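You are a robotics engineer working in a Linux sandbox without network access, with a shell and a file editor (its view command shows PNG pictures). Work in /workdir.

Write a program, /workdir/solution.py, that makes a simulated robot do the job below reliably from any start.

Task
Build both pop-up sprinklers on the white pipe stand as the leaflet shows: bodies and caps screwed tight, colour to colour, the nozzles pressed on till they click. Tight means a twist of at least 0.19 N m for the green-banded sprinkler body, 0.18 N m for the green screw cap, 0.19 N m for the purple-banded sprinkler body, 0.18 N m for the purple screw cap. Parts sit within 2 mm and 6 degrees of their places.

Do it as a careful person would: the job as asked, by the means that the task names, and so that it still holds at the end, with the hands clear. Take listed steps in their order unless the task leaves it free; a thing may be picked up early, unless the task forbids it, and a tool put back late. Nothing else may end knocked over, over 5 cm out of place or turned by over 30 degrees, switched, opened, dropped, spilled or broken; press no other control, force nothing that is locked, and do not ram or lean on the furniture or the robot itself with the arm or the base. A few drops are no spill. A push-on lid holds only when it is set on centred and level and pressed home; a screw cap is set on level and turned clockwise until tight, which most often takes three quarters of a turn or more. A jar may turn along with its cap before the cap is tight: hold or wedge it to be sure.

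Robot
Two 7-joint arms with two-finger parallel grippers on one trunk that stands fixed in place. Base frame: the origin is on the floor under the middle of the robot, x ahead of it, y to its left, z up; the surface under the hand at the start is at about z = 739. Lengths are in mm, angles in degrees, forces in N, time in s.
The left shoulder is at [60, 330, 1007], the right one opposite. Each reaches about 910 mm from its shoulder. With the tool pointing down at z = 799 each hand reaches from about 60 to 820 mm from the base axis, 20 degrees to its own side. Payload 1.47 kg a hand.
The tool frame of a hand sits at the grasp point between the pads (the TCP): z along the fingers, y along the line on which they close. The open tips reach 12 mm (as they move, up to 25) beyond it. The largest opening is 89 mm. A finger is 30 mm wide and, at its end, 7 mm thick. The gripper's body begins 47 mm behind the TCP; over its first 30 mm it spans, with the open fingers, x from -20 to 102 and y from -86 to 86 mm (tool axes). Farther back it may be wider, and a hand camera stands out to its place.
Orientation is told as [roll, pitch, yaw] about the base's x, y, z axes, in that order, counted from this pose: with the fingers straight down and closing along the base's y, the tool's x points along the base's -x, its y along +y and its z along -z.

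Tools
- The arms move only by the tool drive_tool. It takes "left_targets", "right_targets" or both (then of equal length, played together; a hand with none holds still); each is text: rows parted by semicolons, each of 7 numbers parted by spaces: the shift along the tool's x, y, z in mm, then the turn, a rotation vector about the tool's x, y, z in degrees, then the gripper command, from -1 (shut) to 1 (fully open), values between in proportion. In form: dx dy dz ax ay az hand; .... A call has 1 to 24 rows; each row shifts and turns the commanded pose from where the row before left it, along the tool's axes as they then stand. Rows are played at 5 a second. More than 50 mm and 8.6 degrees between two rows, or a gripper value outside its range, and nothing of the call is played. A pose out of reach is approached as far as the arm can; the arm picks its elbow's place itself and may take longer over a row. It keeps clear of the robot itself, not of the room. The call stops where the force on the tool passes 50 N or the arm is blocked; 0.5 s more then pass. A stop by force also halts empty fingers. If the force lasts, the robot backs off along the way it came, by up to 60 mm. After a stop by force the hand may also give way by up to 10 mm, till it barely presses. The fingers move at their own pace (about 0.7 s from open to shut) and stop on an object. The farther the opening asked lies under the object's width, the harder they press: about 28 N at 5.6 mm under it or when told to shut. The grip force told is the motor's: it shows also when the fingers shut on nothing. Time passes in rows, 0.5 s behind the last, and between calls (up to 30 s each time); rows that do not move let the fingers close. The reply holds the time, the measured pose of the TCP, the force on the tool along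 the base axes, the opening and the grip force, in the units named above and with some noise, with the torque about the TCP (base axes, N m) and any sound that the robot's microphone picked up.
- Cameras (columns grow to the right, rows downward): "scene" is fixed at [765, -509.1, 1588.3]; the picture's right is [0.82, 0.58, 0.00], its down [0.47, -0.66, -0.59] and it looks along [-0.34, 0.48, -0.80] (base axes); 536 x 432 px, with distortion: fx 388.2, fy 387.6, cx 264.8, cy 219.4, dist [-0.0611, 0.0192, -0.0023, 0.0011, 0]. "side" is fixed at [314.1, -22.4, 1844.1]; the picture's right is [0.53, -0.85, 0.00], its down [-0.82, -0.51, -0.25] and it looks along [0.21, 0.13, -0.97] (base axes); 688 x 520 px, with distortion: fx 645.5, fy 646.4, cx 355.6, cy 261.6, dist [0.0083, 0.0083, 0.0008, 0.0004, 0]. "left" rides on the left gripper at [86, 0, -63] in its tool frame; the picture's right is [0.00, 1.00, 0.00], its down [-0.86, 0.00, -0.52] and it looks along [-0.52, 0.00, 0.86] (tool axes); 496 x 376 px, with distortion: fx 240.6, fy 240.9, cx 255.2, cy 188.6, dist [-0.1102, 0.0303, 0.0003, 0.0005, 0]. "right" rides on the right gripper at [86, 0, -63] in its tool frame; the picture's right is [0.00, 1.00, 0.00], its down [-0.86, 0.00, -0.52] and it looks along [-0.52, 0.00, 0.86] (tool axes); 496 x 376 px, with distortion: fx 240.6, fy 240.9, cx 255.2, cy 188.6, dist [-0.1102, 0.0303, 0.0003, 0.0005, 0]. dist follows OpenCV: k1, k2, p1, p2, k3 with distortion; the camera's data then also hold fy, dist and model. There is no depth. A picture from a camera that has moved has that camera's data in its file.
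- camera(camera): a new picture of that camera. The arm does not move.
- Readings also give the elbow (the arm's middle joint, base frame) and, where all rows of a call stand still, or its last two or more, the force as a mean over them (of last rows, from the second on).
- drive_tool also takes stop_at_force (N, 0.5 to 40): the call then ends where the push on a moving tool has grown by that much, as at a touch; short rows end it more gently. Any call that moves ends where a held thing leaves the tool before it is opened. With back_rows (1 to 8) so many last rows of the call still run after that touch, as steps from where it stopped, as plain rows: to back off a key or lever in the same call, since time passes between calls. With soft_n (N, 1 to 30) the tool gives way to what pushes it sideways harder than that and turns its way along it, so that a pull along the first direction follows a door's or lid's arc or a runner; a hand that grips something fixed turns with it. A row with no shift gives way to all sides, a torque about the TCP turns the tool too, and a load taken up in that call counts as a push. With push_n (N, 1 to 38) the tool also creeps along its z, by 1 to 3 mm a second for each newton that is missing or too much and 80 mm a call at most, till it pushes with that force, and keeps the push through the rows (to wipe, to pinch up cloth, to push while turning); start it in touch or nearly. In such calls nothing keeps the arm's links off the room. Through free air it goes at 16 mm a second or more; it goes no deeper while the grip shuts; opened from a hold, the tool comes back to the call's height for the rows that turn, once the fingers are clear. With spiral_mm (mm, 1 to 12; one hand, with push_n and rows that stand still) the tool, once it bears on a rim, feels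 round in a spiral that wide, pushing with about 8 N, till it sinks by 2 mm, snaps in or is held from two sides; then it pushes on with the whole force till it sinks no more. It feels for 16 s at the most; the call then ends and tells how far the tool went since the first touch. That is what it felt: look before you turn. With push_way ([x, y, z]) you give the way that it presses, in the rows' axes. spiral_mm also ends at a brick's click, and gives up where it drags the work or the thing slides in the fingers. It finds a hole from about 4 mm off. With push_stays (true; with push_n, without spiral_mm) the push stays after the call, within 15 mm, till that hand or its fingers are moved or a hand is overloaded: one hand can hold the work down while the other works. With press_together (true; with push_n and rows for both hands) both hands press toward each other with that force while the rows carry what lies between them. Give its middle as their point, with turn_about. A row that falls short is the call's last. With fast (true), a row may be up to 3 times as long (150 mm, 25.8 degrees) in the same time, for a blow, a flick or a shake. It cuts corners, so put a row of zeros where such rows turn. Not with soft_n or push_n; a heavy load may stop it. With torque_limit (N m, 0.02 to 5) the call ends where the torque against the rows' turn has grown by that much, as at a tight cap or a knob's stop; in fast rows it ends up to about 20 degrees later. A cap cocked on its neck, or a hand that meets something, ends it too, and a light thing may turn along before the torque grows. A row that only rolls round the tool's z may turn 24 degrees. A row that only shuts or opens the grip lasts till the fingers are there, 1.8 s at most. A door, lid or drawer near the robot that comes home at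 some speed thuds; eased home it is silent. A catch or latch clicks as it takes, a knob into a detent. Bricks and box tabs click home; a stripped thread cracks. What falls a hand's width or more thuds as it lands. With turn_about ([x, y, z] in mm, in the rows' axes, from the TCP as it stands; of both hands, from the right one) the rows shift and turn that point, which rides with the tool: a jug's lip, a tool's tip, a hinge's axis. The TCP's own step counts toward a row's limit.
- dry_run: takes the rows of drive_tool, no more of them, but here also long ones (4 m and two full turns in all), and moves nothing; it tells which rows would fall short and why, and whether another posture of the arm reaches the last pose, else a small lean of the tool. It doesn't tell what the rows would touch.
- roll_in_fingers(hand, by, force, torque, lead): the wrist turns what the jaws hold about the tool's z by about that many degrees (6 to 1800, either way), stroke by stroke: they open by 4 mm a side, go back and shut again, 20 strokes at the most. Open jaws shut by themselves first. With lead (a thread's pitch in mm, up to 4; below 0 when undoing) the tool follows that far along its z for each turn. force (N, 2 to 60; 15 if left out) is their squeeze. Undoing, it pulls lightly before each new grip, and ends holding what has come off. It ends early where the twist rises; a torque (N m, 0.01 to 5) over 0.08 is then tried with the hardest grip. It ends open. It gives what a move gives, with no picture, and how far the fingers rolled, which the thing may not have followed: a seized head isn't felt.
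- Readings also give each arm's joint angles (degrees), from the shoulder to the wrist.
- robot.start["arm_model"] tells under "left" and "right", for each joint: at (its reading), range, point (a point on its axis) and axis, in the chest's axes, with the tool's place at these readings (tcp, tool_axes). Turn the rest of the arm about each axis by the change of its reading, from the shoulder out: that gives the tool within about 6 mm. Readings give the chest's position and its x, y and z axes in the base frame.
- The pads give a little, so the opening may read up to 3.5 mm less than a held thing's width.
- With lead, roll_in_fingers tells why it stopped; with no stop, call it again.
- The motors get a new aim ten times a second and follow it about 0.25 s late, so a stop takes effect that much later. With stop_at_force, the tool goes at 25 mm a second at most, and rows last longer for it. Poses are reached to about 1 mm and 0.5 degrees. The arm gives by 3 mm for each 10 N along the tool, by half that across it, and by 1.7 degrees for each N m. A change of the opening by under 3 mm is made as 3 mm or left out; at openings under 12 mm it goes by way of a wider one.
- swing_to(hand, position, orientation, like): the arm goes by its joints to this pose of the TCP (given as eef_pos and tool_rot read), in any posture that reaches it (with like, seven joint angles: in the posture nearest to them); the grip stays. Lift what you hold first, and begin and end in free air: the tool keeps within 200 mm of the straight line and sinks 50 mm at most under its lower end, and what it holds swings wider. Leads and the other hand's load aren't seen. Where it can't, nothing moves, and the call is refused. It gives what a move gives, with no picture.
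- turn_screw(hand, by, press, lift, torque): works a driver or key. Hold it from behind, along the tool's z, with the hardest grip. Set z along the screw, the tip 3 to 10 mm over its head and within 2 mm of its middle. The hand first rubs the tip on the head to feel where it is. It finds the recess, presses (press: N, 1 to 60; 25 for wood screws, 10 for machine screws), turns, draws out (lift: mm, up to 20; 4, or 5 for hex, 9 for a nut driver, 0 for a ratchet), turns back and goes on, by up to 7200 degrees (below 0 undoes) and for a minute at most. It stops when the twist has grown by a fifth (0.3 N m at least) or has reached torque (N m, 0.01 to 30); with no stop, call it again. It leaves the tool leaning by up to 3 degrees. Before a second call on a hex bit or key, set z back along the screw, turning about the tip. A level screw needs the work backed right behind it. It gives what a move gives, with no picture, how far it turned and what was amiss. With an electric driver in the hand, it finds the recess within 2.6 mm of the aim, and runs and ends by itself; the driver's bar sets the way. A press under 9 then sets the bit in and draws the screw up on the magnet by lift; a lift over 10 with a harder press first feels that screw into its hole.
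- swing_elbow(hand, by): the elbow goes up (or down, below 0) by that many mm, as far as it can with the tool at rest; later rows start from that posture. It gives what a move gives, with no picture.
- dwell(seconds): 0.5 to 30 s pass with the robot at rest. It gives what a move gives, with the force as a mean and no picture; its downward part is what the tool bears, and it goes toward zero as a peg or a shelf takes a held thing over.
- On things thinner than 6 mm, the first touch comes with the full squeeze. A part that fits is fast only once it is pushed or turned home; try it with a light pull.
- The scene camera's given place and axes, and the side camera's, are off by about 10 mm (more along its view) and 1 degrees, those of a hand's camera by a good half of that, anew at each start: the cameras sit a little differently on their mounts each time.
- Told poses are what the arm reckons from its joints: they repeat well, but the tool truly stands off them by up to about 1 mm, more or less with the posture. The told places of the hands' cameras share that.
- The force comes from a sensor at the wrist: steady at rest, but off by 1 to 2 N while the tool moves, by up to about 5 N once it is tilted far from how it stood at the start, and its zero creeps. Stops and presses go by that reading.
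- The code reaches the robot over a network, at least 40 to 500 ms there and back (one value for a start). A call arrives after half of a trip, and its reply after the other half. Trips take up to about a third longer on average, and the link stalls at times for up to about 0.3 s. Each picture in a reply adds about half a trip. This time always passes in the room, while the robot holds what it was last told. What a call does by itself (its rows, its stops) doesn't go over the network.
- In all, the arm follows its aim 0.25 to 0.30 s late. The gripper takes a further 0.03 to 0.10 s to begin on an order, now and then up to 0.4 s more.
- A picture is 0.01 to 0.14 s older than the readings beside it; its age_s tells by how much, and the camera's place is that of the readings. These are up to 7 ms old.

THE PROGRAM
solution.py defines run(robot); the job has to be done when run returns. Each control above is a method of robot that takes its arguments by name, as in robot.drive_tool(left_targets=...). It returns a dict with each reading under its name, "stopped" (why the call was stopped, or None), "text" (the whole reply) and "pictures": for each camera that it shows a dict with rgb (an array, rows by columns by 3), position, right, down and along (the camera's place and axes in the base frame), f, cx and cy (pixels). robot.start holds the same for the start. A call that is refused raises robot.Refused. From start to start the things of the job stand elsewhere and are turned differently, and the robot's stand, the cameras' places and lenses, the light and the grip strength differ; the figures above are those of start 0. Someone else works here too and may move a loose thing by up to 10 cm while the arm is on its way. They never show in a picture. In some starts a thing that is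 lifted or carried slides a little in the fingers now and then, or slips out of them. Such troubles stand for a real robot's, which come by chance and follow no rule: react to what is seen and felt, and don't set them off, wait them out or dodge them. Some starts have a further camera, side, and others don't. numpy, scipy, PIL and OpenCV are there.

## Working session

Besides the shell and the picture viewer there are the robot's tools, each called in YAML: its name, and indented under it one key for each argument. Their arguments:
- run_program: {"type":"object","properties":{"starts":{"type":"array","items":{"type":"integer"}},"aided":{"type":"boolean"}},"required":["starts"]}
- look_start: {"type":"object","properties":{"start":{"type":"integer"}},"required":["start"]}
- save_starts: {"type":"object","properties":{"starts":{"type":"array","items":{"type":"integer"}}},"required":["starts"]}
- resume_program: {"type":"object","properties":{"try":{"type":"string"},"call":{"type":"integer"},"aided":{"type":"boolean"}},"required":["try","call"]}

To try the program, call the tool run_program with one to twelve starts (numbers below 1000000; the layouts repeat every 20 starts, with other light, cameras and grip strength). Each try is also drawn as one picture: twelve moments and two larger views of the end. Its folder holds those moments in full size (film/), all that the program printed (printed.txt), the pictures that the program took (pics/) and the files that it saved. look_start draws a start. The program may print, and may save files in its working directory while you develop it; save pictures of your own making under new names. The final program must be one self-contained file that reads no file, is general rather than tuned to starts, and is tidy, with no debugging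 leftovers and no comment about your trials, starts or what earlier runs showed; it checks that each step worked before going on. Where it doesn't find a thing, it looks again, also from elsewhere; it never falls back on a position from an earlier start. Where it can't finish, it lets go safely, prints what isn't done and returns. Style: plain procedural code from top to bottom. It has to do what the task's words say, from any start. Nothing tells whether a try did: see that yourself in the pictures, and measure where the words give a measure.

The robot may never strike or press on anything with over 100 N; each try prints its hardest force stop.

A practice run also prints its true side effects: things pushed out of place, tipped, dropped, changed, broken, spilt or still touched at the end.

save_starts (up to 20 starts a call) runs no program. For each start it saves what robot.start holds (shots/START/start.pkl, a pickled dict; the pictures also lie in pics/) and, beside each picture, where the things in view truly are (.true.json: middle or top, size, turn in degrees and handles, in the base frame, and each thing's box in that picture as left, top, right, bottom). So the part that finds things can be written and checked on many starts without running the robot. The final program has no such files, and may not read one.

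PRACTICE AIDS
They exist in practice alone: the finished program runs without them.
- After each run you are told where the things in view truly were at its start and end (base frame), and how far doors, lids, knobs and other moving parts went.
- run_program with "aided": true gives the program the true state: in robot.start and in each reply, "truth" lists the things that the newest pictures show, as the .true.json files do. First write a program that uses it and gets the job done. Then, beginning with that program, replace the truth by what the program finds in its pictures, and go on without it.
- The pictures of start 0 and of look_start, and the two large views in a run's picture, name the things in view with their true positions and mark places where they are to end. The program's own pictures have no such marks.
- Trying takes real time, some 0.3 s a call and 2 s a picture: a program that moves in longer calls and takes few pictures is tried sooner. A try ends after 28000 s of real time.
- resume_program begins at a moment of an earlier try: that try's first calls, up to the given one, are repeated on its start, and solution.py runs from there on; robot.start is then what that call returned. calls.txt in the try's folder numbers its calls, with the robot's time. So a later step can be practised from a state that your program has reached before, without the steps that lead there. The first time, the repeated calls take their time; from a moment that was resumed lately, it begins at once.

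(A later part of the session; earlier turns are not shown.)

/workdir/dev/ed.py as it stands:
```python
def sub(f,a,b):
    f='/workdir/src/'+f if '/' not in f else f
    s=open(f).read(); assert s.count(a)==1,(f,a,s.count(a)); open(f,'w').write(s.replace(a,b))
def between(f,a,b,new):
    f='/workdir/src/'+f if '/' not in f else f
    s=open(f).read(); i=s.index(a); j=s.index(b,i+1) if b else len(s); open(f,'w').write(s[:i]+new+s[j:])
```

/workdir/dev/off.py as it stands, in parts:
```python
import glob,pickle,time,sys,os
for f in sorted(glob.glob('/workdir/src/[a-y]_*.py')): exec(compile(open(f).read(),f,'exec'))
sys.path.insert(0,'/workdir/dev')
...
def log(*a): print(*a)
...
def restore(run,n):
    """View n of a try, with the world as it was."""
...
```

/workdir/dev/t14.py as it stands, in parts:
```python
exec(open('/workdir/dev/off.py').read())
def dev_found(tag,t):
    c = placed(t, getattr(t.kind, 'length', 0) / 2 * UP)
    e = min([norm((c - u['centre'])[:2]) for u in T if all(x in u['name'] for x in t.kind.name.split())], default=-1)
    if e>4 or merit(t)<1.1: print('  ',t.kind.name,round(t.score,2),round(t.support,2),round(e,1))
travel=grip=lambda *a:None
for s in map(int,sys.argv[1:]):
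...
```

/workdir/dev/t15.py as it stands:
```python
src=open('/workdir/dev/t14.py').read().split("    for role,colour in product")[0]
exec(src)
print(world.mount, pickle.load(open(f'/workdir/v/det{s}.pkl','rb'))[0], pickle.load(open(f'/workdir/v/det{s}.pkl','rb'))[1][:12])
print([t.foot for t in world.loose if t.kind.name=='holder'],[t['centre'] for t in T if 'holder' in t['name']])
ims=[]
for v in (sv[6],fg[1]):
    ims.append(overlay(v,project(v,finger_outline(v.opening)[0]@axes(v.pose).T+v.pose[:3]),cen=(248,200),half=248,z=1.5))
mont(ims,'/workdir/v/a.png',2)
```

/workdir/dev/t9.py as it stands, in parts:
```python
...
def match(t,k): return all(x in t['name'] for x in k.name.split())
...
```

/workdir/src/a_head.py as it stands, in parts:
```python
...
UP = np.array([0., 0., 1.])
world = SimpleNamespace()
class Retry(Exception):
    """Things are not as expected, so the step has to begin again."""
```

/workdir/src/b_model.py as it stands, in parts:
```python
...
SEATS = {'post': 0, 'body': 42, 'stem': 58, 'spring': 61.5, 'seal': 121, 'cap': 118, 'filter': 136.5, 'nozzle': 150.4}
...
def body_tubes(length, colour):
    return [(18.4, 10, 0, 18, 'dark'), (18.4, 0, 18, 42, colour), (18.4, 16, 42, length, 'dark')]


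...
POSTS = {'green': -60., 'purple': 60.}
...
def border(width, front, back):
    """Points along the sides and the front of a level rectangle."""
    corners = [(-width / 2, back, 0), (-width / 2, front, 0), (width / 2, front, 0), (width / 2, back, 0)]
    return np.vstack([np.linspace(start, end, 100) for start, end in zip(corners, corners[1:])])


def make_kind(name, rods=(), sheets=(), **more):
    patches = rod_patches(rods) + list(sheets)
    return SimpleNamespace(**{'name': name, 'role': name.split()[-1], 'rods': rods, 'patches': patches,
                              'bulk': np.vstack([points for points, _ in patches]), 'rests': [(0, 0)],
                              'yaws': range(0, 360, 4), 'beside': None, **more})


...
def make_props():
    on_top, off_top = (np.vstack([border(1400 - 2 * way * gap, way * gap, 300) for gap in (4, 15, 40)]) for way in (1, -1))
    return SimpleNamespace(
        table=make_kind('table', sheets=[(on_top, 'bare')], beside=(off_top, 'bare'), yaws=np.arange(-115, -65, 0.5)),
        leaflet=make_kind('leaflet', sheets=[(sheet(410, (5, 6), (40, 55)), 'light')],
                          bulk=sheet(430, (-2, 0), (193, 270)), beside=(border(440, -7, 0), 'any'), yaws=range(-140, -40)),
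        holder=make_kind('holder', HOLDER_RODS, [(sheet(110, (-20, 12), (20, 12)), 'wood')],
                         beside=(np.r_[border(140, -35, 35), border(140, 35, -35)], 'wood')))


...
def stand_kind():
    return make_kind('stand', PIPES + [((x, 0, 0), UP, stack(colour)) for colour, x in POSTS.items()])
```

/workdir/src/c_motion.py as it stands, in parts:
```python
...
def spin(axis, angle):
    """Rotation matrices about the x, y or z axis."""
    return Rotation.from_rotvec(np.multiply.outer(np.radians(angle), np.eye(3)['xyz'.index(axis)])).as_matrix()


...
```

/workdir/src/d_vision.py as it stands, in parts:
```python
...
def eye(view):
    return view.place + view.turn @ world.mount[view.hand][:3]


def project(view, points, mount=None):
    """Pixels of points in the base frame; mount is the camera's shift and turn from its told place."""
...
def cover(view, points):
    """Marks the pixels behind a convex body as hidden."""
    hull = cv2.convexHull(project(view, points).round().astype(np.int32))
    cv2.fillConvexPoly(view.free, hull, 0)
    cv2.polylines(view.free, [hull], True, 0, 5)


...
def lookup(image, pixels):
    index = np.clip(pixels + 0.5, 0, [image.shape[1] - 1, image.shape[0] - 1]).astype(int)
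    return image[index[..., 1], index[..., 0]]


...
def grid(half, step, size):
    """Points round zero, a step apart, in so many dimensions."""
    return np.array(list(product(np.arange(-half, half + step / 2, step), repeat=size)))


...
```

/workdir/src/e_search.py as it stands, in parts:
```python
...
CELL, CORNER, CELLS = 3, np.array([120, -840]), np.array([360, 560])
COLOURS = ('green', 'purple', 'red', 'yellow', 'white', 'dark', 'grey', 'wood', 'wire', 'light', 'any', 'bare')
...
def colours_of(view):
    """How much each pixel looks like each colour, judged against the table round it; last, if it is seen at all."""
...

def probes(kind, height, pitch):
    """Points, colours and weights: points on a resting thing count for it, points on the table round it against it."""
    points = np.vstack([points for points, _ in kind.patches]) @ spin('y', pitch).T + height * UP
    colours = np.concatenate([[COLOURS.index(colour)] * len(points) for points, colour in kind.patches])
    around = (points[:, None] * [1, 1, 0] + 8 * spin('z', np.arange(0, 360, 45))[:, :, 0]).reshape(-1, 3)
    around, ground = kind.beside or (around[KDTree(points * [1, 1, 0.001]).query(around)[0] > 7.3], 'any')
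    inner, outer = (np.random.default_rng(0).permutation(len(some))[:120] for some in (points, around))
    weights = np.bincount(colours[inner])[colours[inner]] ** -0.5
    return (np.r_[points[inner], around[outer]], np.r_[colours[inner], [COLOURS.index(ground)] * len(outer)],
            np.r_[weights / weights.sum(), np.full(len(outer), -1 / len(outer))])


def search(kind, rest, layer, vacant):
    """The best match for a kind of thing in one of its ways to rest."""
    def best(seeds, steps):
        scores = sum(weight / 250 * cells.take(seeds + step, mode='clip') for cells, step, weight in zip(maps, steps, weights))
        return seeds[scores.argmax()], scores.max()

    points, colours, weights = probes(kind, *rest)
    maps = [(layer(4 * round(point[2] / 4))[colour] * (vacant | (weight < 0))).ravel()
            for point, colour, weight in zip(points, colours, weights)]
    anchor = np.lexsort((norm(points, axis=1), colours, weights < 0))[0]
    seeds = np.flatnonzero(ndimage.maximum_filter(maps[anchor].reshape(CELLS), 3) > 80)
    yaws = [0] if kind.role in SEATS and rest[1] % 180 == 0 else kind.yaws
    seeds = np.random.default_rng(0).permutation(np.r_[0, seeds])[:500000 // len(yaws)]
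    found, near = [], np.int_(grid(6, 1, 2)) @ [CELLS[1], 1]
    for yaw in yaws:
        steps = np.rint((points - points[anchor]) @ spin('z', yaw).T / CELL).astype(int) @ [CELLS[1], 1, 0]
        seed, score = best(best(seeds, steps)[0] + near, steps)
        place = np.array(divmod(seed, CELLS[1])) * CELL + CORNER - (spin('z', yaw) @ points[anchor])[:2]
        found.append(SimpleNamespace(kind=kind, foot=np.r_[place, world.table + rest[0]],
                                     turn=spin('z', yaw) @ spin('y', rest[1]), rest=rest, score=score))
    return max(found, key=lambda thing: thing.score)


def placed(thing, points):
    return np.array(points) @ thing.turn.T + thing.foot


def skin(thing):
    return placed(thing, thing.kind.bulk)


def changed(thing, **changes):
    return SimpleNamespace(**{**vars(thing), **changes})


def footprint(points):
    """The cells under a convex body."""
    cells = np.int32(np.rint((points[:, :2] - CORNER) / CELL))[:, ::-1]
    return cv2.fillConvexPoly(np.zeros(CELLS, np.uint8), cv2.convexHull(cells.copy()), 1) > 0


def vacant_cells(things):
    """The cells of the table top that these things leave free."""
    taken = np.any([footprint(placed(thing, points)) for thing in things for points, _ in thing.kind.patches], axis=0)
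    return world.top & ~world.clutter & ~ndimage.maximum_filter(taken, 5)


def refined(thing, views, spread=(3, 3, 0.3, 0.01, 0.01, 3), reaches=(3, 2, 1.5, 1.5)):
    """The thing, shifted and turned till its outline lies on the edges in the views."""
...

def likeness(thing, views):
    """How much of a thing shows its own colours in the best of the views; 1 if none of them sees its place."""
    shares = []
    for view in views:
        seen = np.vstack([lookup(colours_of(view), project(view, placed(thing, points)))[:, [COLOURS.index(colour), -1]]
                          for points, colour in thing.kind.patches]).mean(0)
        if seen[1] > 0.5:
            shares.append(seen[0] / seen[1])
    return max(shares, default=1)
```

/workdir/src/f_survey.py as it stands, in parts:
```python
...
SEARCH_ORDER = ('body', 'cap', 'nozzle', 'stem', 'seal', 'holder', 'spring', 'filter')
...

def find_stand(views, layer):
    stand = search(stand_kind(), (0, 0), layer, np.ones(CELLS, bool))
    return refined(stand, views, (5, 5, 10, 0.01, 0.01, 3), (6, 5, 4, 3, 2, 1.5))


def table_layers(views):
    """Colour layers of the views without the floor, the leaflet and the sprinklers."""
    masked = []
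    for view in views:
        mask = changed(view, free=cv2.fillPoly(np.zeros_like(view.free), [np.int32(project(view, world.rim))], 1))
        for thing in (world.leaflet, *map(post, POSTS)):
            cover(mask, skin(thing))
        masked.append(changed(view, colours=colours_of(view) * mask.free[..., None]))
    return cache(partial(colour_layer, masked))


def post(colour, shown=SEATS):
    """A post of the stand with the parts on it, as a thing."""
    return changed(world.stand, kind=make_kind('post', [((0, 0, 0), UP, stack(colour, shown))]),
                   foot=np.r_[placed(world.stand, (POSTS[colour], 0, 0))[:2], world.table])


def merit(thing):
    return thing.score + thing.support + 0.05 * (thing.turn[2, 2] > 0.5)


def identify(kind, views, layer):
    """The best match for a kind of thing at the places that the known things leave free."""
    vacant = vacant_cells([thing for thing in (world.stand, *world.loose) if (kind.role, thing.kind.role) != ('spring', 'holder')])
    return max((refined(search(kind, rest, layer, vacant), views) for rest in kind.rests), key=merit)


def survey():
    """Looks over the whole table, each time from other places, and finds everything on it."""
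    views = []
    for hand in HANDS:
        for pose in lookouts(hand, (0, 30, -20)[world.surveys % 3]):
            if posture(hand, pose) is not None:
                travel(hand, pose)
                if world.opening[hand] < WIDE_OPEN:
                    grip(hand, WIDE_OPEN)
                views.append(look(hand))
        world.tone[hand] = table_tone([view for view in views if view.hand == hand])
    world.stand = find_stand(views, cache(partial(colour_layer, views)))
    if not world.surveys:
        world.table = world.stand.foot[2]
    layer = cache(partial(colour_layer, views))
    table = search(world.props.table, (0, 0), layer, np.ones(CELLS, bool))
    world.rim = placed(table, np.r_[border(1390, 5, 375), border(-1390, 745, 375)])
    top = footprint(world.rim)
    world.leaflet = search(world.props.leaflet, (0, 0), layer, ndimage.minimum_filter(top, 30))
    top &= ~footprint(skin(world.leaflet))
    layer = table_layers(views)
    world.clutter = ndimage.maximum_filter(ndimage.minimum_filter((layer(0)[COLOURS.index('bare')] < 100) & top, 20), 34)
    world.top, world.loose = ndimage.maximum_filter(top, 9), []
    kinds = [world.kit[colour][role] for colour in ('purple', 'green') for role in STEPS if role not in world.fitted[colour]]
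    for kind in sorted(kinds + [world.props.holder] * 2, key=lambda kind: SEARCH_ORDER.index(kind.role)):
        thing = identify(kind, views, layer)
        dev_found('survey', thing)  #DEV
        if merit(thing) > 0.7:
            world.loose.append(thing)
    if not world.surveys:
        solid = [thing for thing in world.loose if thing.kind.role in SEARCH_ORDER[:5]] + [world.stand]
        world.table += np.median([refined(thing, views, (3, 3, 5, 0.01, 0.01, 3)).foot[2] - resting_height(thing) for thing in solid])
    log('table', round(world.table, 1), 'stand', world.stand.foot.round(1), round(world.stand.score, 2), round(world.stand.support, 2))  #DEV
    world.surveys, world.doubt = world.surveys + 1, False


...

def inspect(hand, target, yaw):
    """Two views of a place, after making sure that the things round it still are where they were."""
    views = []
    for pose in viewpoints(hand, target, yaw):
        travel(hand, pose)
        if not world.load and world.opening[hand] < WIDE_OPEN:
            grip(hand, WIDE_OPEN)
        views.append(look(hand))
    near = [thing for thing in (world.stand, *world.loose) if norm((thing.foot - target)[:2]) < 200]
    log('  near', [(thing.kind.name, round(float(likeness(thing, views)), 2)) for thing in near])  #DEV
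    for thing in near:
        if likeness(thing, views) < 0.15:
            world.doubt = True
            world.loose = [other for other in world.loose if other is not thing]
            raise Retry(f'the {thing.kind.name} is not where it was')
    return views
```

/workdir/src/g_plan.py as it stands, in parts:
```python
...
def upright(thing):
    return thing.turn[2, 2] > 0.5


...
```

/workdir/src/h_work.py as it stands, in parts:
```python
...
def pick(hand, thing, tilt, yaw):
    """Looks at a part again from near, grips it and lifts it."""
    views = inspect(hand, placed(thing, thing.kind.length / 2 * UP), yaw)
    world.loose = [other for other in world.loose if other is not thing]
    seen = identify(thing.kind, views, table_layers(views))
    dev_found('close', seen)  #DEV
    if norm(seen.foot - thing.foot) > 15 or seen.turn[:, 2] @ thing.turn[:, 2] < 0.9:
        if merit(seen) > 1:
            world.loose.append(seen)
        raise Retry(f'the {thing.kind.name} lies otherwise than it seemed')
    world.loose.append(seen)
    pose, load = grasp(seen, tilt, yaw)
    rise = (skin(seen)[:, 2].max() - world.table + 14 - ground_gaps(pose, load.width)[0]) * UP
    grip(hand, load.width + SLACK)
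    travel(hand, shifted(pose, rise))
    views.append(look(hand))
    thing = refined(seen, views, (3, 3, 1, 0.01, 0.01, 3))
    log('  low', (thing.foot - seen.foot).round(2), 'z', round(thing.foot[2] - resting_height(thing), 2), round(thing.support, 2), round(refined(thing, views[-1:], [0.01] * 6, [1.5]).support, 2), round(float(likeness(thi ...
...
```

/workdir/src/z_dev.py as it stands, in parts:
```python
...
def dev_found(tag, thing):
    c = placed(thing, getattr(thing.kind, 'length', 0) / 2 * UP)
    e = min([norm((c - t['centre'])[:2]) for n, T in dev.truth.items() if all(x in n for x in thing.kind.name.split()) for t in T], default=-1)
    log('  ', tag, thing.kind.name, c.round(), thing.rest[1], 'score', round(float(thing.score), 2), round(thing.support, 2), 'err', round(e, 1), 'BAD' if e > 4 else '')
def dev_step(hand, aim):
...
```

```bash
cd /workdir && python3 - <<'E'
exec(open('/workdir/dev/ed.py').read())
sub('b_model.py',"    return [(18.4, 10, 0, 18, 'dark'), (18.4, 0, 18, 42, colour), (18.4, 16, 42, length, 'dark')]",
"    return [(18.2, 10.4, 0, 20, 'dark'), (18.2, 0, 20, 44, colour), (18.2, 0, 44, length - 10, 'dark'),\n            (17.85, 16.25, length - 10, length, 'dark')]")
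f='e_search.py'
between(f,'def probes','def placed','''def probes(kind, height, pitch):
    """Points, colours and weights: points on a resting thing count for it, points round it against it."""
    points = np.vstack([points for points, _ in kind.patches]) @ spin('y', pitch).T + height * UP
    colours = np.concatenate([[COLOURS.index(colour)] * len(points) for points, colour in kind.patches])
    around = kind.around
    if around is None:
        around, top = (points[:, None] * [1, 1, 0] + 8 * spin('z', np.arange(0, 360, 45))[:, :, 0]).reshape(-1, 3), points[:, 2].max()
        around = around[KDTree(points * [1, 1, 0.001]).query(around)[0] > 7.3] + (max(top - 25, 0) if kind.role in SEATS else 0) * UP
    inner, outer = (np.random.default_rng(0).permutation(len(some))[:120] for some in (points, around))
    weights = np.bincount(colours[inner])[colours[inner]] ** -0.5
    return (np.r_[points[inner], around[outer]], np.r_[colours[inner], [COLOURS.index(kind.unlike)] * len(outer)],
            np.r_[weights / weights.sum(), np.full(len(outer), -1 / len(outer))])


def search(kind, rest, layer, vacant, sectors=1):
    """The best matches for a kind of thing in one of its ways to rest, one for each sector of its yaws."""
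    def best(seeds, steps):
        scores = sum(weight / 250 * cells.take(seeds + step, mode='clip') for cells, step, weight in zip(maps, steps, weights))
        return seeds[scores.argmax()], scores.max()

    points, colours, weights = probes(kind, *rest)
    maps = [(layer(4 * round(point[2] / 4))[colour] * (vacant | (weight < 0))).ravel()
            for point, colour, weight in zip(points, colours, weights)]
    anchor = np.lexsort((-points[:, 2], colours, weights < 0))[0]
    seeds = np.flatnonzero(ndimage.maximum_filter(maps[anchor].reshape(CELLS), 5) > 80)
    yaws = [0] if kind.role in SEATS and rest[1] % 180 == 0 else kind.yaws
    seeds = np.random.default_rng(0).permutation(np.r_[0, seeds])[:500000 // len(yaws)]
    found, near = [], np.int_(grid(6 if len(yaws) > 1 else 14, 1, 2)) @ [CELLS[1], 1]
    for yaw in yaws:
        steps = np.rint((points - points[anchor]) @ spin('z', yaw).T / CELL).astype(int) @ [CELLS[1], 1, 0]
        seed, score = best(best(seeds, steps)[0] + near, steps)
        place = np.array(divmod(seed, CELLS[1])) * CELL + CORNER - (spin('z', yaw) @ points[anchor])[:2]
        found.append(SimpleNamespace(kind=kind, foot=np.r_[place, world.table + rest[0]],
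                                     turn=spin('z', yaw) @ spin('y', rest[1]), rest=rest, score=score))
    return [max(some, key=lambda thing: thing.score) for some in np.array_split(found, min(sectors, len(found)))]


''')
between(f,'def likeness',None,'''def likeness(thing, view):
    """How far a thing's picture has its colours, and how far the rim round it is covered; nan if it is out of sight."""
    labels = np.full_like(view.free, 255)
    patches = [(placed(thing, points), colour) for points, colour in thing.kind.patches]
    if np.mean(lookup(view.free, project(view, skin(thing)))) < 0.5:
        return np.nan, np.nan
    for points, colour in sorted(patches, key=lambda patch: -norm(patch[0].mean(0) - eye(view))):
        cv2.fillConvexPoly(labels, cv2.convexHull(np.int32(project(view, points).round())), COLOURS.index(colour))
    colours, free = colours_of(view), view.free > 0
    inside = [colours[(labels == colour) & free, colour] for colour in np.unique(labels[free])[:-1]]
    away = cv2.distanceTransform(np.uint8(labels == 255), cv2.DIST_L2, 3) * norm(patches[0][0][0] - eye(view)) / view.focal[0]
    rim = colours[(away > 6) & (away < 11) & free, COLOURS.index(thing.kind.unlike)]
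    return np.average([some.mean() for some in inside], weights=[len(some) ** 0.5 for some in inside]), rim.mean()


def rated(thing, views, spread=(3, 3, 0.3, 0.01, 0.01, 3)):
    """The thing, refined, with its merit by its edges and its colours."""
    thing = refined(thing, views, spread, (6, 4, 3, 2, 1.5))
    shares = np.array([likeness(thing, view) for view in views]) @ [1, -1]
    return changed(thing, merit=thing.support + np.nansum(shares) / max(np.isfinite(shares).sum(), 1))
''')
sub('b_model.py',"'beside': None","'around': None, 'unlike': 'any'")
sub('b_model.py',"beside=(off_top, 'bare')","around=off_top, unlike='bare'")
sub('b_model.py',"beside=(border(440, -7, 0), 'any')","around=border(440, -7, 0)")
sub('b_model.py',"beside=(np.r_[border(140, -35, 35), border(140, 35, -35)], 'wood')","around=np.r_[border(140, -35, 35), border(140, 35, -35)], unlike='wood'")
f='f_survey.py'
between(f,'def find_stand','def post(','''def find_stand(views):
    stands = search(stand_kind(), (0, 0), layers(views), np.ones(CELLS, bool), 4)
    return max((rated(stand, views, (5, 5, 10, 0.01, 0.01, 3)) for stand in stands), key=lambda stand: stand.merit)


def layers(views):
    return cache(partial(colour_layer, views))


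def table_only(view):
    """The view without the floor, the leaflet and the sprinklers."""
    masked = changed(view, free=view.free * cv2.fillPoly(np.zeros_like(view.free), [np.int32(project(view, world.rim))], 1))
    for thing in (world.leaflet, *map(post, POSTS)):
        cover(masked, skin(thing))
    return changed(masked, colours=colours_of(view) * masked.free[..., None])


''')
between(f,'def merit','def survey','''def identify(kind, views, layer):
    """The best match for a kind of thing at the places that the known things leave free."""
    vacant = vacant_cells([thing for thing in (world.stand, *world.loose) if (kind.role, thing.kind.role) != ('spring', 'holder')])
    found = [rated(thing, views) for rest in kind.rests for thing in search(kind, rest, layer, vacant, 4)]
    dev.found = found  #DEV
    return max(found, key=lambda thing: thing.merit + 0.05 * upright(thing))


''')
sub(f,"find_stand(views, cache(partial(colour_layer, views)))","find_stand(views)")
sub(f,"    layer = cache(partial(colour_layer, views))\n    table = search(","    layer = layers(views)\n    table, = search(")
sub(f,"world.leaflet = search(","world.leaflet, = search(")
sub(f,"    layer = table_layers(views)\n","    views = [table_only(view) for view in views]\n    layer = layers(views)\n")
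sub(f,"merit(thing) > 0.7","thing.merit > 0.7")
sub(f,"if likeness(thing, views) < 0.15:","if presence(thing, views) < 0.15:")
sub(f,"float(likeness(thing, views))","float(presence(thing, views))")
sub(f,"def inspect(",'''def presence(thing, views):
    """How much of a thing shows in the best of the views; 1 if none of them sees its place."""
    return max(filter(np.isfinite, (likeness(thing, view)[0] for view in views)), default=1)


def inspect(''')
f='h_work.py'
sub(f,"    seen = identify(thing.kind, views, table_layers(views))\n","    plain = [table_only(view) for view in views]\n    seen = identify(thing.kind, plain, layers(plain))\n")
sub(f,"merit(seen)","seen.merit")
s=open('/workdir/src/'+f).read().replace('likeness(','presence('); open('/workdir/src/'+f,'w').write(s)
sub('z_dev.py',"round(thing.support, 2), 'err'","round(thing.support, 2), round(thing.merit, 2), 'err'")
E
cat >> dev/off.py <<'E'
dev=SimpleNamespace()
def judge(t,T):
    c=placed(t,getattr(t.kind,'length',0)/2*UP)
    def err(u):
        e=norm((c-u['centre'])[:2])
        if t.kind.role in SEATS:
            d=abs(u['tilt']-t.rest[1]); e+=100*(d>30 and not(t.kind.role=='spring' and d>150))+100*(abs(c[2]-u['centre'][2])>5)
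        return e
    return min([err(u) for u in T if all(x in u['name'] for x in t.kind.name.split())],default=-1)
def dev_found(tag,t):
    e=judge(t,T); false=max([f for f in dev.found if judge(f,T)>5],key=lambda f:f.merit,default=None)
    if t.kind.role!='holder' and (e>3 or t.merit<1.1 or (false and false.merit>t.merit-.25) or tag!='survey') or t.merit<1: print('  ',tag,t.kind.name,t.rest[1],np.round([t.score,t.support,t.merit,e],2),'false',false and np.round([false.rest[1],false.score,false.support,false.merit,judge(false,T)],2),flush=True)
E
python3 - <<'E'
s=open('/workdir/dev/t14.py').read(); i=s.index('def dev_found'); j=s.index('travel=grip'); s=s[:i]+s[j:]; open('/workdir/dev/t14.py','w').write(s)
open('/workdir/dev/t15.py','w').write(s.split("    for role,colour in product")[0].replace("survey()","t0=time.time(); survey(); print(round(time.time()-t0),'s',round(world.stand.merit,2))"))
E
cat > /tmp/q.py <<'E'
exec(open('/workdir/dev/off.py').read())
for r,ns in (('017_start0',(17,18)),('017_start0',(32,33)),('017_start0',(60,61)),('017_start0',(74,75)),('017_start48',(17,18)),('017_start48',(23,24)),('017_start0',range(5,17)),('017_start0',range(36,48)),('017_start48',range(25,37))):
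    V=[restore(r,n) for n in ns]; T=sum([v.truth for v in V],[])
    if len(V)>2: restore(r,ns[-1]+1)
    world.loose=[t for t in world.loose if t.kind.name!='green body']; P=[table_only(v) for v in V]
    dev_found('close',identify(world.kit['green']['body'],P,layers(P)))
E
export OMP_NUM_THREADS=1 OPENBLAS_NUM_THREADS=1; (python3 dev/t15.py 43 45 52 56 42 46 > /tmp/o1 2>&1 &  (python3 /tmp/q.py; python3 dev/t15.py 47 48 49 55) > /tmp/o2 2>&1; wait); cat /tmp/o1 /tmp/o2
```

```text
START 43 749.0
   survey purple cap 0 [0.61 0.76 1.6  1.37] false [180.     0.6    0.58   1.41 100.97]
   survey red nozzle 0 [0.72 0.86 1.8  0.78] false [180.     0.63   0.7    1.65 100.79]
   survey yellow nozzle 0 [0.72 0.87 1.85 2.77] false [180.     0.58   0.66   1.62 102.75]
   survey seal 0 [0.61 0.8  1.51 1.72] false [180.     0.56   0.69   1.38 101.98]
   survey seal 0 [0.6  0.84 1.54 2.02] false [180.     0.54   0.69   1.39 102.1 ]
table 749.8 stand [575.9  -4.4 750. ] 0.17 0.72
20 s 1.44
START 45 737.0
   survey green cap 0 [0.54 0.79 1.63 0.85] false [180.     0.47   0.71   1.52 100.75]
   survey red nozzle 0 [0.66 0.87 1.79 0.73] false [180.     0.58   0.71   1.61 100.69]
   survey yellow nozzle 0 [0.66 0.86 1.82 0.71] false [180.     0.6    0.65   1.6  100.4 ]
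   survey seal 0 [0.64 0.8  1.53 0.58] false [180.     0.61   0.69   1.42 100.48]
   survey seal 0 [0.58 0.88 1.61 1.25] false [180.     0.55   0.73   1.45 101.01]
   survey tall spring 0 [0.48 0.72 1.57 2.03] false [  0.     0.42   0.64   1.42 103.55]
table 737.5 stand [614.1 -31.4 737.5] 0.17 0.73
21 s 1.48
START 52 740.0
   survey purple body 90 [0.47 0.57 1.25 4.54] false [ 90.     0.26   0.22   0.45 456.27]
   survey purple cap 0 [0.35 0.46 1.08 4.5 ] false [180.     0.31   0.46   0.97 106.02]
   survey green cap 0 [0.55 0.74 1.46 1.12] false [180.     0.54   0.61   1.35 100.97]
   survey red nozzle 0 [0.7  0.59 1.5  4.36] false [180.     0.61   0.58   1.48 103.91]
   survey yellow nozzle 180 [  0.47   0.5    1.25 101.66] false [180.     0.47   0.5    1.25 101.66]
   survey tall stem 0 [0.53 0.46 1.18 0.69] false [180.     0.55   0.51   1.05 103.83]
   survey seal 0 [0.6  0.76 1.43 1.32] false [180.     0.61   0.66   1.34 100.81]
   survey seal 0 [0.47 0.73 1.31 4.65] false [180.     0.43   0.62   1.2  104.77]
   survey short spring 0 [0.38 0.76 1.76 5.68] false [0.   0.38 0.76 1.76 5.68]
   survey filter 0 [0.57 0.66 1.24 1.41] false [ 90.     0.48   0.52   0.99 406.18]
   survey filter 0 [0.54 0.69 1.22 4.75] false [ 90.     0.48   0.52   0.99 406.18]
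table 740.1 stand [579.   73.7 739.7] 0.31 0.55
19 s 1.17
START 56 749.0
   survey purple cap 0 [0.58 0.66 1.5  0.78] false [180.     0.55   0.54   1.37 101.05]
   survey green cap 0 [0.55 0.77 1.56 0.83] false [180.     0.51   0.56   1.34 100.54]
   survey red nozzle 0 [0.44 0.75 1.38 1.07] false [180.     0.33   0.58   1.19 100.99]
   survey yellow nozzle 0 [0.69 0.84 1.75 0.27] false [180.     0.58   0.67   1.57 100.43]
   survey seal 0 [0.68 0.72 1.42 1.2 ] false [180.     0.6    0.62   1.3  101.29]
   survey seal 0 [0.63 0.76 1.44 1.07] false [180.     0.57   0.66   1.33 100.96]
   survey tall spring 0 [0.5  0.76 1.59 1.51] false [  0.     0.43   0.64   1.37 102.94]
table 750.1 stand [453.2 -74.7 750.2] 0.19 0.71
22 s 1.35
START 42 739.0
   survey green cap 0 [0.58 0.74 1.57 0.18] false [180.     0.51   0.64   1.43 100.33]
   survey red nozzle 0 [0.71 0.82 1.75 0.21] false [180.     0.62   0.68   1.62 100.42]
   survey yellow nozzle 0 [0.75 0.85 1.74 0.51] false [180.     0.61   0.62   1.51 100.58]
   survey seal 0 [0.65 0.84 1.56 0.11] false [180.     0.58   0.72   1.42 100.22]
   survey seal 0 [0.59 0.84 1.54 0.08] false [180.     0.51   0.69   1.38 100.38]
   survey tall spring 0 [0.46 0.78 1.54 1.02] false [  0.     0.5    0.66   1.38 566.34]
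   survey short spring 0 [0.46 0.8  1.76 1.03] false [  0.     0.47   0.68   1.52 100.31]
table 738.7 stand [621.2 199.2 738.6] 0.38 0.74
21 s 1.51
START 46 749.0
   survey purple cap 0 [0.58 0.8  1.66 0.71] false [180.     0.57   0.6    1.44 100.76]
   survey green cap 0 [0.6  0.78 1.56 0.46] false [180.     0.52   0.59   1.36 100.64]
   survey red nozzle 0 [0.69 0.87 1.76 1.06] false [180.     0.61   0.69   1.58 101.21]
   survey seal 0 [0.66 0.82 1.55 1.36] false [180.     0.58   0.67   1.32 100.74]
   survey seal 0 [0.63 0.77 1.45 0.79] false [180.     0.58   0.67   1.32 100.74]
   survey tall spring 0 [  0.57   0.39   1.12 617.2 ] false [  0.     0.57   0.39   1.12 617.2 ]
   survey short spring 0 [  0.41   0.69   1.37 617.13] false [  0.     0.41   0.69   1.37 617.13]
table 748.3 stand [474.  206.9 747.7] 0.24 0.72
19 s 1.42
   close green body 90 [0.31 0.92 1.69 0.74] false [90.    0.43  0.64  1.34  5.16]
   close green body 90 [0.33 0.85 1.7  0.51] false [90.    0.41  0.42  1.01 16.91]
   close green body 0 [ 0.  0.  0. -1.] false None
   close green body 90 [ 0.18  0.28  0.47 -1.  ] false None
   close green body 90 [0.53 0.78 1.6  0.28] false [90.    0.4   0.42  0.92 15.69]
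   close green body 90 [  0.2    0.26   0.49 227.34] false [ 90.     0.2    0.26   0.49 227.34]
   close green body 90 [0.32 0.85 1.54 0.58] false [90.    0.42  0.61  1.18 10.61]
   close green body 0 [ 0.  0.  0. -1.] false None
   close green body 0 [0.02 0.76 1.54 1.17] false [ 90.     0.18   0.33   0.51 218.55]
START 47 748.0
   survey purple cap 0 [0.58 0.75 1.59 1.2 ] false [180.     0.56   0.57   1.43 101.7 ]
   survey green cap 0 [0.59 0.73 1.51 0.92] false [180.     0.53   0.57   1.36 100.84]
   survey red nozzle 0 [0.71 0.83 1.71 0.2 ] false [180.     0.61   0.63   1.51 100.2 ]
   survey yellow nozzle 0 [0.7  0.8  1.74 1.1 ] false [180.     0.65   0.62   1.55 101.34]
   survey seal 0 [0.65 0.77 1.44 1.38] false [180.     0.59   0.63   1.33 101.18]
   survey seal 0 [0.64 0.71 1.33 1.56] false [180.     0.57   0.61   1.24 101.59]
   survey tall spring 0 [0.57 0.68 1.52 2.1 ] false [  0.     0.5    0.63   1.3  103.97]
table 747.2 stand [546.4   4.4 747.2] 0.22 0.67
20 s 1.39
START 48 736.0
   survey purple cap 0 [0.57 0.7  1.55 0.56] false [180.     0.54   0.57   1.39 101.37]
   survey red nozzle 0 [0.67 0.83 1.68 0.65] false [180.     0.58   0.67   1.52 100.19]
   survey yellow nozzle 0 [0.44 0.77 1.39 0.65] false [180.     0.35   0.56   1.17 100.61]
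   survey tall stem 0 [  0.46   0.74   1.5  365.18] false [  0.     0.46   0.74   1.5  365.18]
   survey short stem 0 [  0.57   0.74   1.44 366.33] false [  0.     0.57   0.74   1.44 366.33]
   survey seal 0 [0.67 0.82 1.48 0.73] false [180.     0.65   0.71   1.4  100.74]
   survey seal 0 [0.64 0.68 1.41 1.22] false [180.     0.56   0.61   1.33 101.22]
   survey tall spring 0 [  0.53   0.51   1.16 715.25] false [  0.     0.53   0.51   1.16 715.25]
   survey short spring 0 [  0.44   0.6    1.27 718.45] false [  0.     0.44   0.6    1.27 718.45]
table 736.0 stand [443.3  98.7 736.2] 0.24 0.71
20 s 1.4
START 49 733.0
   survey green cap 0 [0.54 0.73 1.5  1.01] false [180.     0.47   0.63   1.39 101.72]
   survey red nozzle 0 [0.65 0.82 1.78 1.18] false [180.     0.62   0.69   1.63 101.06]
   survey tall stem 0 [0.37 0.72 1.42 1.05] false [180.     0.42   0.73   1.19 101.25]
   survey seal 0 [0.75 0.79 1.55 1.06] false [180.     0.7    0.67   1.44 100.93]
   survey seal 0 [0.52 0.8  1.34 1.82] false [180.     0.42   0.67   1.19 101.64]
   survey short spring 0 [0.42 0.67 1.58 2.44] false [  0.     0.38   0.58   1.34 104.03]
table 732.9 stand [538.7 219.8 733.6] 0.23 0.65
20 s 1.36
START 55 740.0
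   survey purple cap 0 [0.55 0.78 1.6  0.38] false [180.     0.54   0.58   1.36 100.21]
   survey green cap 0 [0.59 0.83 1.63 0.37] false [180.     0.55   0.71   1.54 100.7 ]
   survey red nozzle 0 [0.72 0.88 1.85 0.53] false [180.     0.63   0.7    1.65 100.52]
   survey yellow nozzle 0 [0.73 0.92 1.91 1.3 ] false [180.     0.65   0.75   1.73 101.2 ]
   survey seal 0 [0.68 0.87 1.56 0.97] false [180.     0.62   0.68   1.39 100.91]
   survey seal 0 [0.61 0.84 1.52 0.42] false [180.     0.53   0.7    1.37 100.13]
table 740.4 stand [587.8 143.  740.3] 0.32 0.78
22 s 1.51
```

```bash
cd /workdir && python3 - <<'E'
exec(open('/workdir/dev/ed.py').read())
f='e_search.py'
between(f,'    around = kind.around\n','    inner, outer','''    around = kind.around
    if around is None:
        flat = points * [1, 1, 0]
        around = (flat[:, None] + 8 * spin('z', np.arange(0, 360, 45))[:, :, 0]).reshape(-1, 3)
        around = around[KDTree(np.unique(np.r_[flat, flat / 2], axis=0)).query(around)[0] > 7.3]
        around[:, 2] = max(points[:, 2].max() - 25, 0) * (kind.role in SEATS)
''')
between(f,'def search','def placed','''def search(kind, rest, layer, vacant, count=1):
    """The best matches for a kind of thing in one of its ways to rest; they differ in yaw or, if it is round, in place."""
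    def best(seeds, steps):
        scores = sum(weight / 250 * cells.take(seeds + step, mode='clip') for cells, step, weight in zip(maps, steps, weights))
        return seeds[scores.argmax()], scores.max()

    points, colours, weights = probes(kind, *rest)
    maps = [(layer(4 * round(point[2] / 4))[colour] * (vacant | (weight < 0))).ravel()
            for point, colour, weight in zip(points, colours, weights)]
    anchor = np.lexsort((norm(points, axis=1), colours, weights < 0))[0]
    is_round = kind.role in SEATS and rest[1] % 180 == 0
    yaws = [0] * count if is_round else kind.yaws
    seeds = np.flatnonzero(ndimage.maximum_filter(maps[anchor].reshape(CELLS), 25 if is_round else 3) > 80)
    seeds = np.random.default_rng(0).permutation(seeds)[:500000 // len(yaws)]
    found, near = [], np.int_(grid(6, 1, 2)) @ [CELLS[1], 1]
    for yaw in yaws:
        steps = np.rint((points - points[anchor]) @ spin('z', yaw).T / CELL).astype(int) @ [CELLS[1], 1, 0]
        seed, score = best(best(np.r_[0, seeds], steps)[0] + near, steps)
        place = np.array(divmod(seed, CELLS[1])) * CELL + CORNER - (spin('z', yaw) @ points[anchor])[:2]
        found.append(SimpleNamespace(kind=kind, foot=np.r_[place, world.table + rest[0]],
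                                     turn=spin('z', yaw) @ spin('y', rest[1]), rest=rest, score=score))
        if is_round:
            seeds = np.setdiff1d(seeds, seed + np.add.outer(near, near))
    return [max(some, key=lambda thing: thing.score) for some in np.array_split(found, count)]


''')
sub(f,"""    labels = np.full_like(view.free, 255)
""","""    labels, colours = np.full_like(view.free, 255), colours_of(view)
    free = colours[..., -1] > 0
""")
sub(f,"np.mean(lookup(view.free, project(view, skin(thing)))) < 0.5","np.mean(lookup(free, project(view, skin(thing)))) < 0.4")
sub(f,"    colours, free = colours_of(view), view.free > 0\n","")
f='f_survey.py'
sub(f,"return changed(masked, colours=","return changed(view, colours=")
sub(f,"free=view.free * cv2.fillPoly","free=cv2.fillPoly")
between(f,'def identify','def survey','''def loose_kinds(role):
    if role == 'holder':
        return [world.props.holder] * 2
    return [world.kit[colour][role] for colour in POSTS if role not in world.fitted[colour]]


def matches(role, views, layer, region=True):
    """For each loose thing of a role, its best matches at the places that the known things leave free."""
    known = [thing for thing in (world.stand, *world.loose) if (role, thing.kind.role) != ('spring', 'holder')]
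    vacant, found = vacant_cells(known) & region, {}
    for name, kind in {kind.name: kind for kind in loose_kinds(role)}.items():
        things = [thing for rest in kind.rests for thing in search(kind, rest, layer, vacant, 4)]
        least = max(thing.score for thing in things) - 0.25
        found[name] = [rated(thing, views) for thing in things if thing.score > least]
    dev.found = sum(found.values(), [])  #DEV
    return [found[kind.name] for kind in loose_kinds(role)]


def best_apart(choices):
    """One good match from each list, no two of them in one place, with the highest merit in all."""
    picks = [[thing for thing in things if thing and thing.merit > 0.8] for things in product(*[some + [None] for some in choices])]
    return max((things for things in picks if len(things) < 2 or KDTree(skin(things[0])).query(skin(things[1]))[0].mean() > 12),
               key=lambda things: sum(thing.merit for thing in things))


''')
between(f,"    kinds = [world.kit[colour][role] for colour in ('purple'","    if not world.surveys:\n        solid",'''    for role in SEARCH_ORDER:
        world.loose += best_apart(matches(role, views, layer))
        [dev_found('survey', thing) for thing in world.loose if thing.kind.role == role]  #DEV
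    if len(world.loose) < sum(len(loose_kinds(role)) for role in SEARCH_ORDER): log('MISSING, found', [thing.kind.name for thing in world.loose])  #DEV
''')
sub('e_search.py',"merit=thing.support + np.nansum","merit=thing.support + 0.05 * upright(thing) + np.nansum")
f='h_work.py'
sub(f,"    seen = identify(thing.kind, plain, layers(plain))\n","""    near = ndimage.maximum_filter(footprint(skin(thing)), 15)
    seen = max(sum(matches(thing.kind.role, plain, layers(plain), near), [rated(thing, plain)]), key=lambda match: match.merit)
""")
sub(f,"""        if seen.merit > 1:
            world.loose.append(seen)
""","""        world.loose.append(seen)
""")
sub(f,"    if norm(seen.foot - thing.foot) > 15 or","""    if seen.merit < 0.8:
        world.doubt = True
        raise Retry(f'that is no {thing.kind.name}')
    if seen.kind is not thing.kind:
        world.loose = [changed(other, kind=thing.kind) if other.kind is seen.kind else other for other in world.loose]
    if seen.kind is not thing.kind or norm(seen.foot - thing.foot) > 15 or""")
E
sed -i 's/false=max(\[f for f in dev.found if judge(f,T)>5\]/false=max([f for f in dev.found if f.kind is t.kind and judge(f,T)>(5 if tag=="close" else 110)]/' dev/off.py
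cat > /tmp/q.py <<'E'
exec(open('/workdir/dev/off.py').read())
for r,ns in (('017_start0',(17,18)),('017_start0',(32,33)),('017_start0',(60,61)),('017_start0',(74,75)),('017_start48',(17,18)),('017_start48',(23,24)),('017_start0',range(5,17)),('017_start0',range(36,48)),('017_start48',range(25,37))):
    V=[restore(r,n) for n in ns]; T=sum([v.truth for v in V],[])
    if len(V)>2: restore(r,ns[-1]+1)
    world.loose=[t for t in world.loose if t.kind.name!='green body']; P=[table_only(v) for v in V]
    dev_found('close',max(matches('body',P,layers(P))[0],key=lambda t:t.merit))
E
export OMP_NUM_THREADS=1 OPENBLAS_NUM_THREADS=1; (python3 dev/t15.py 43 45 52 56 42 46 > /tmp/o1 2>&1 &  (python3 /tmp/q.py; python3 dev/t15.py 47 48 49 55) > /tmp/o2 2>&1; wait); cat /tmp/o1 /tmp/o2
```

```text
START 43 749.0
   survey short stem 0 [0.54 0.72 1.6  2.18] false [  0.     0.59   0.79   1.73 419.06]
table 749.9 stand [575.9  -4.4 750. ] 0.2 0.72
19 s 1.48
START 45 737.0
   survey tall stem 0 [0.59 0.76 1.6  0.88] false [  0.     0.54   0.73   1.57 319.2 ]
table 737.5 stand [614.1 -31.4 737.5] 0.39 0.72
19 s 1.45
START 52 740.0
   survey purple body 90 [0.45 0.57 1.25 4.53] false [ 90.     0.23   0.32   0.57 444.33]
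   survey red nozzle 0 [0.75 0.6  1.57 4.04] false None
   survey short stem 0 [0.57 0.51 1.3  0.91] false [  0.     0.52   0.48   1.19 598.11]
   survey tall stem 0 [0.57 0.52 1.27 3.23] false [  0.     0.4    0.36   0.87 609.71]
   survey seal 0 [0.59 0.73 1.36 4.65] false None
   survey short spring 0 [0.43 0.65 1.67 4.24] false [  0.     0.39   0.72   1.3  685.35]
   survey tall spring 0 [0.41 0.71 1.45 1.78] false [  0.     0.38   0.48   1.26 690.77]
   survey filter 0 [0.54 0.69 1.27 4.75] false [ 90.     0.44   0.45   0.92 405.6 ]
table 739.8 stand [579.   73.8 739.6] 0.33 0.55
19 s 1.23
START 56 749.0
   survey short stem 0 [0.62 0.67 1.59 0.75] false [  0.     0.6    0.57   1.37 557.52]
   survey tall stem 0 [0.6  0.71 1.55 0.3 ] false [  0.     0.41   0.53   1.3  557.65]
   survey short spring 0 [0.56 0.76 1.68 1.27] false [  0.     0.5    0.75   1.53 834.94]
table 750.2 stand [453.2 -74.7 750.2] 0.19 0.71
19 s 1.4
START 42 739.0
   survey short stem 0 [0.6  0.79 1.66 0.63] false [  0.     0.62   0.68   1.58 546.55]
   survey tall spring 0 [0.49 0.77 1.55 1.01] false [  0.     0.58   0.66   1.47 566.29]
table 738.7 stand [621.2 199.2 738.6] 0.35 0.75
18 s 1.56
START 46 749.0
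   survey short stem 0 [0.57 0.7  1.59 0.07] false [  0.     0.53   0.71   1.51 602.82]
   survey tall stem 0 [0.5  0.8  1.62 0.57] false [  0.     0.49   0.69   1.43 601.74]
table 748.3 stand [474.  206.9 747.7] 0.21 0.72
17 s 1.47
   close green body 90 [0.48 0.88 1.65 0.72] false [90.    0.54  0.41  1.05 17.71]
   close green body 90 [0.61 0.85 1.7  0.52] false [90.    0.51  0.48  1.06 14.62]
   close green body 0 [ 0.    0.    0.05 -1.  ] false None
   close green body 0 [ 0.18  0.31  0.66 -1.  ] false None
   close green body 90 [0.42 0.77 1.6  0.3 ] false [90.    0.45  0.42  0.92 15.66]
   close green body 180 [  0.03   0.35   0.8  112.  ] false [180.     0.03   0.35   0.8  112.  ]
   close green body 90 [0.33 0.83 1.53 0.63] false [90.    0.33  0.53  1.1  21.27]
   close green body 0 [ 0.    0.    0.05 -1.  ] false None
   close green body 0 [0.2  0.76 1.6  1.19] false [180.     0.09   0.7    1.27 100.8 ]
START 47 748.0
   survey short stem 0 [0.66 0.76 1.69 1.67] false [  0.     0.62   0.62   1.48 644.  ]
   survey tall stem 0 [0.67 0.72 1.65 0.85] false [  0.     0.51   0.65   1.41 643.32]
   survey short spring 0 [0.53 0.74 1.6  2.29] false [  0.     0.62   0.73   1.53 907.96]
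table 747.2 stand [546.4   4.4 747.2] 0.24 0.67
19 s 1.42
START 48 736.0
   survey short stem 0 [0.66 0.73 1.66 0.52] false [  0.     0.58   0.72   1.47 366.34]
   survey tall stem 0 [0.48 0.82 1.59 0.56] false [  0.     0.48   0.6    1.41 365.06]
table 736.2 stand [443.3  98.6 736.2] 0.31 0.71
19 s 1.45
START 49 733.0
   survey short stem 0 [0.64 0.63 1.55 0.7 ] false [  0.     0.49   0.65   1.41 421.54]
   survey tall spring 0 [  0.5    0.35   1.02 674.45] false [  0.     0.46   0.43   1.2  768.31]
MISSING, found ['green body', 'green cap', 'purple cap', 'yellow nozzle', 'red nozzle', 'short stem', 'tall stem', 'seal', 'seal', 'holder', 'short spring', 'tall spring', 'filter', 'filter']
table 732.8 stand [538.7 219.8 733.6] 0.29 0.65
18 s 1.4
START 55 740.0
   survey tall stem 0 [0.65 0.75 1.65 0.59] false [  0.     0.52   0.74   1.47 716.63]
table 740.4 stand [587.8 143.  740.3] 0.33 0.78
17 s 1.56
```

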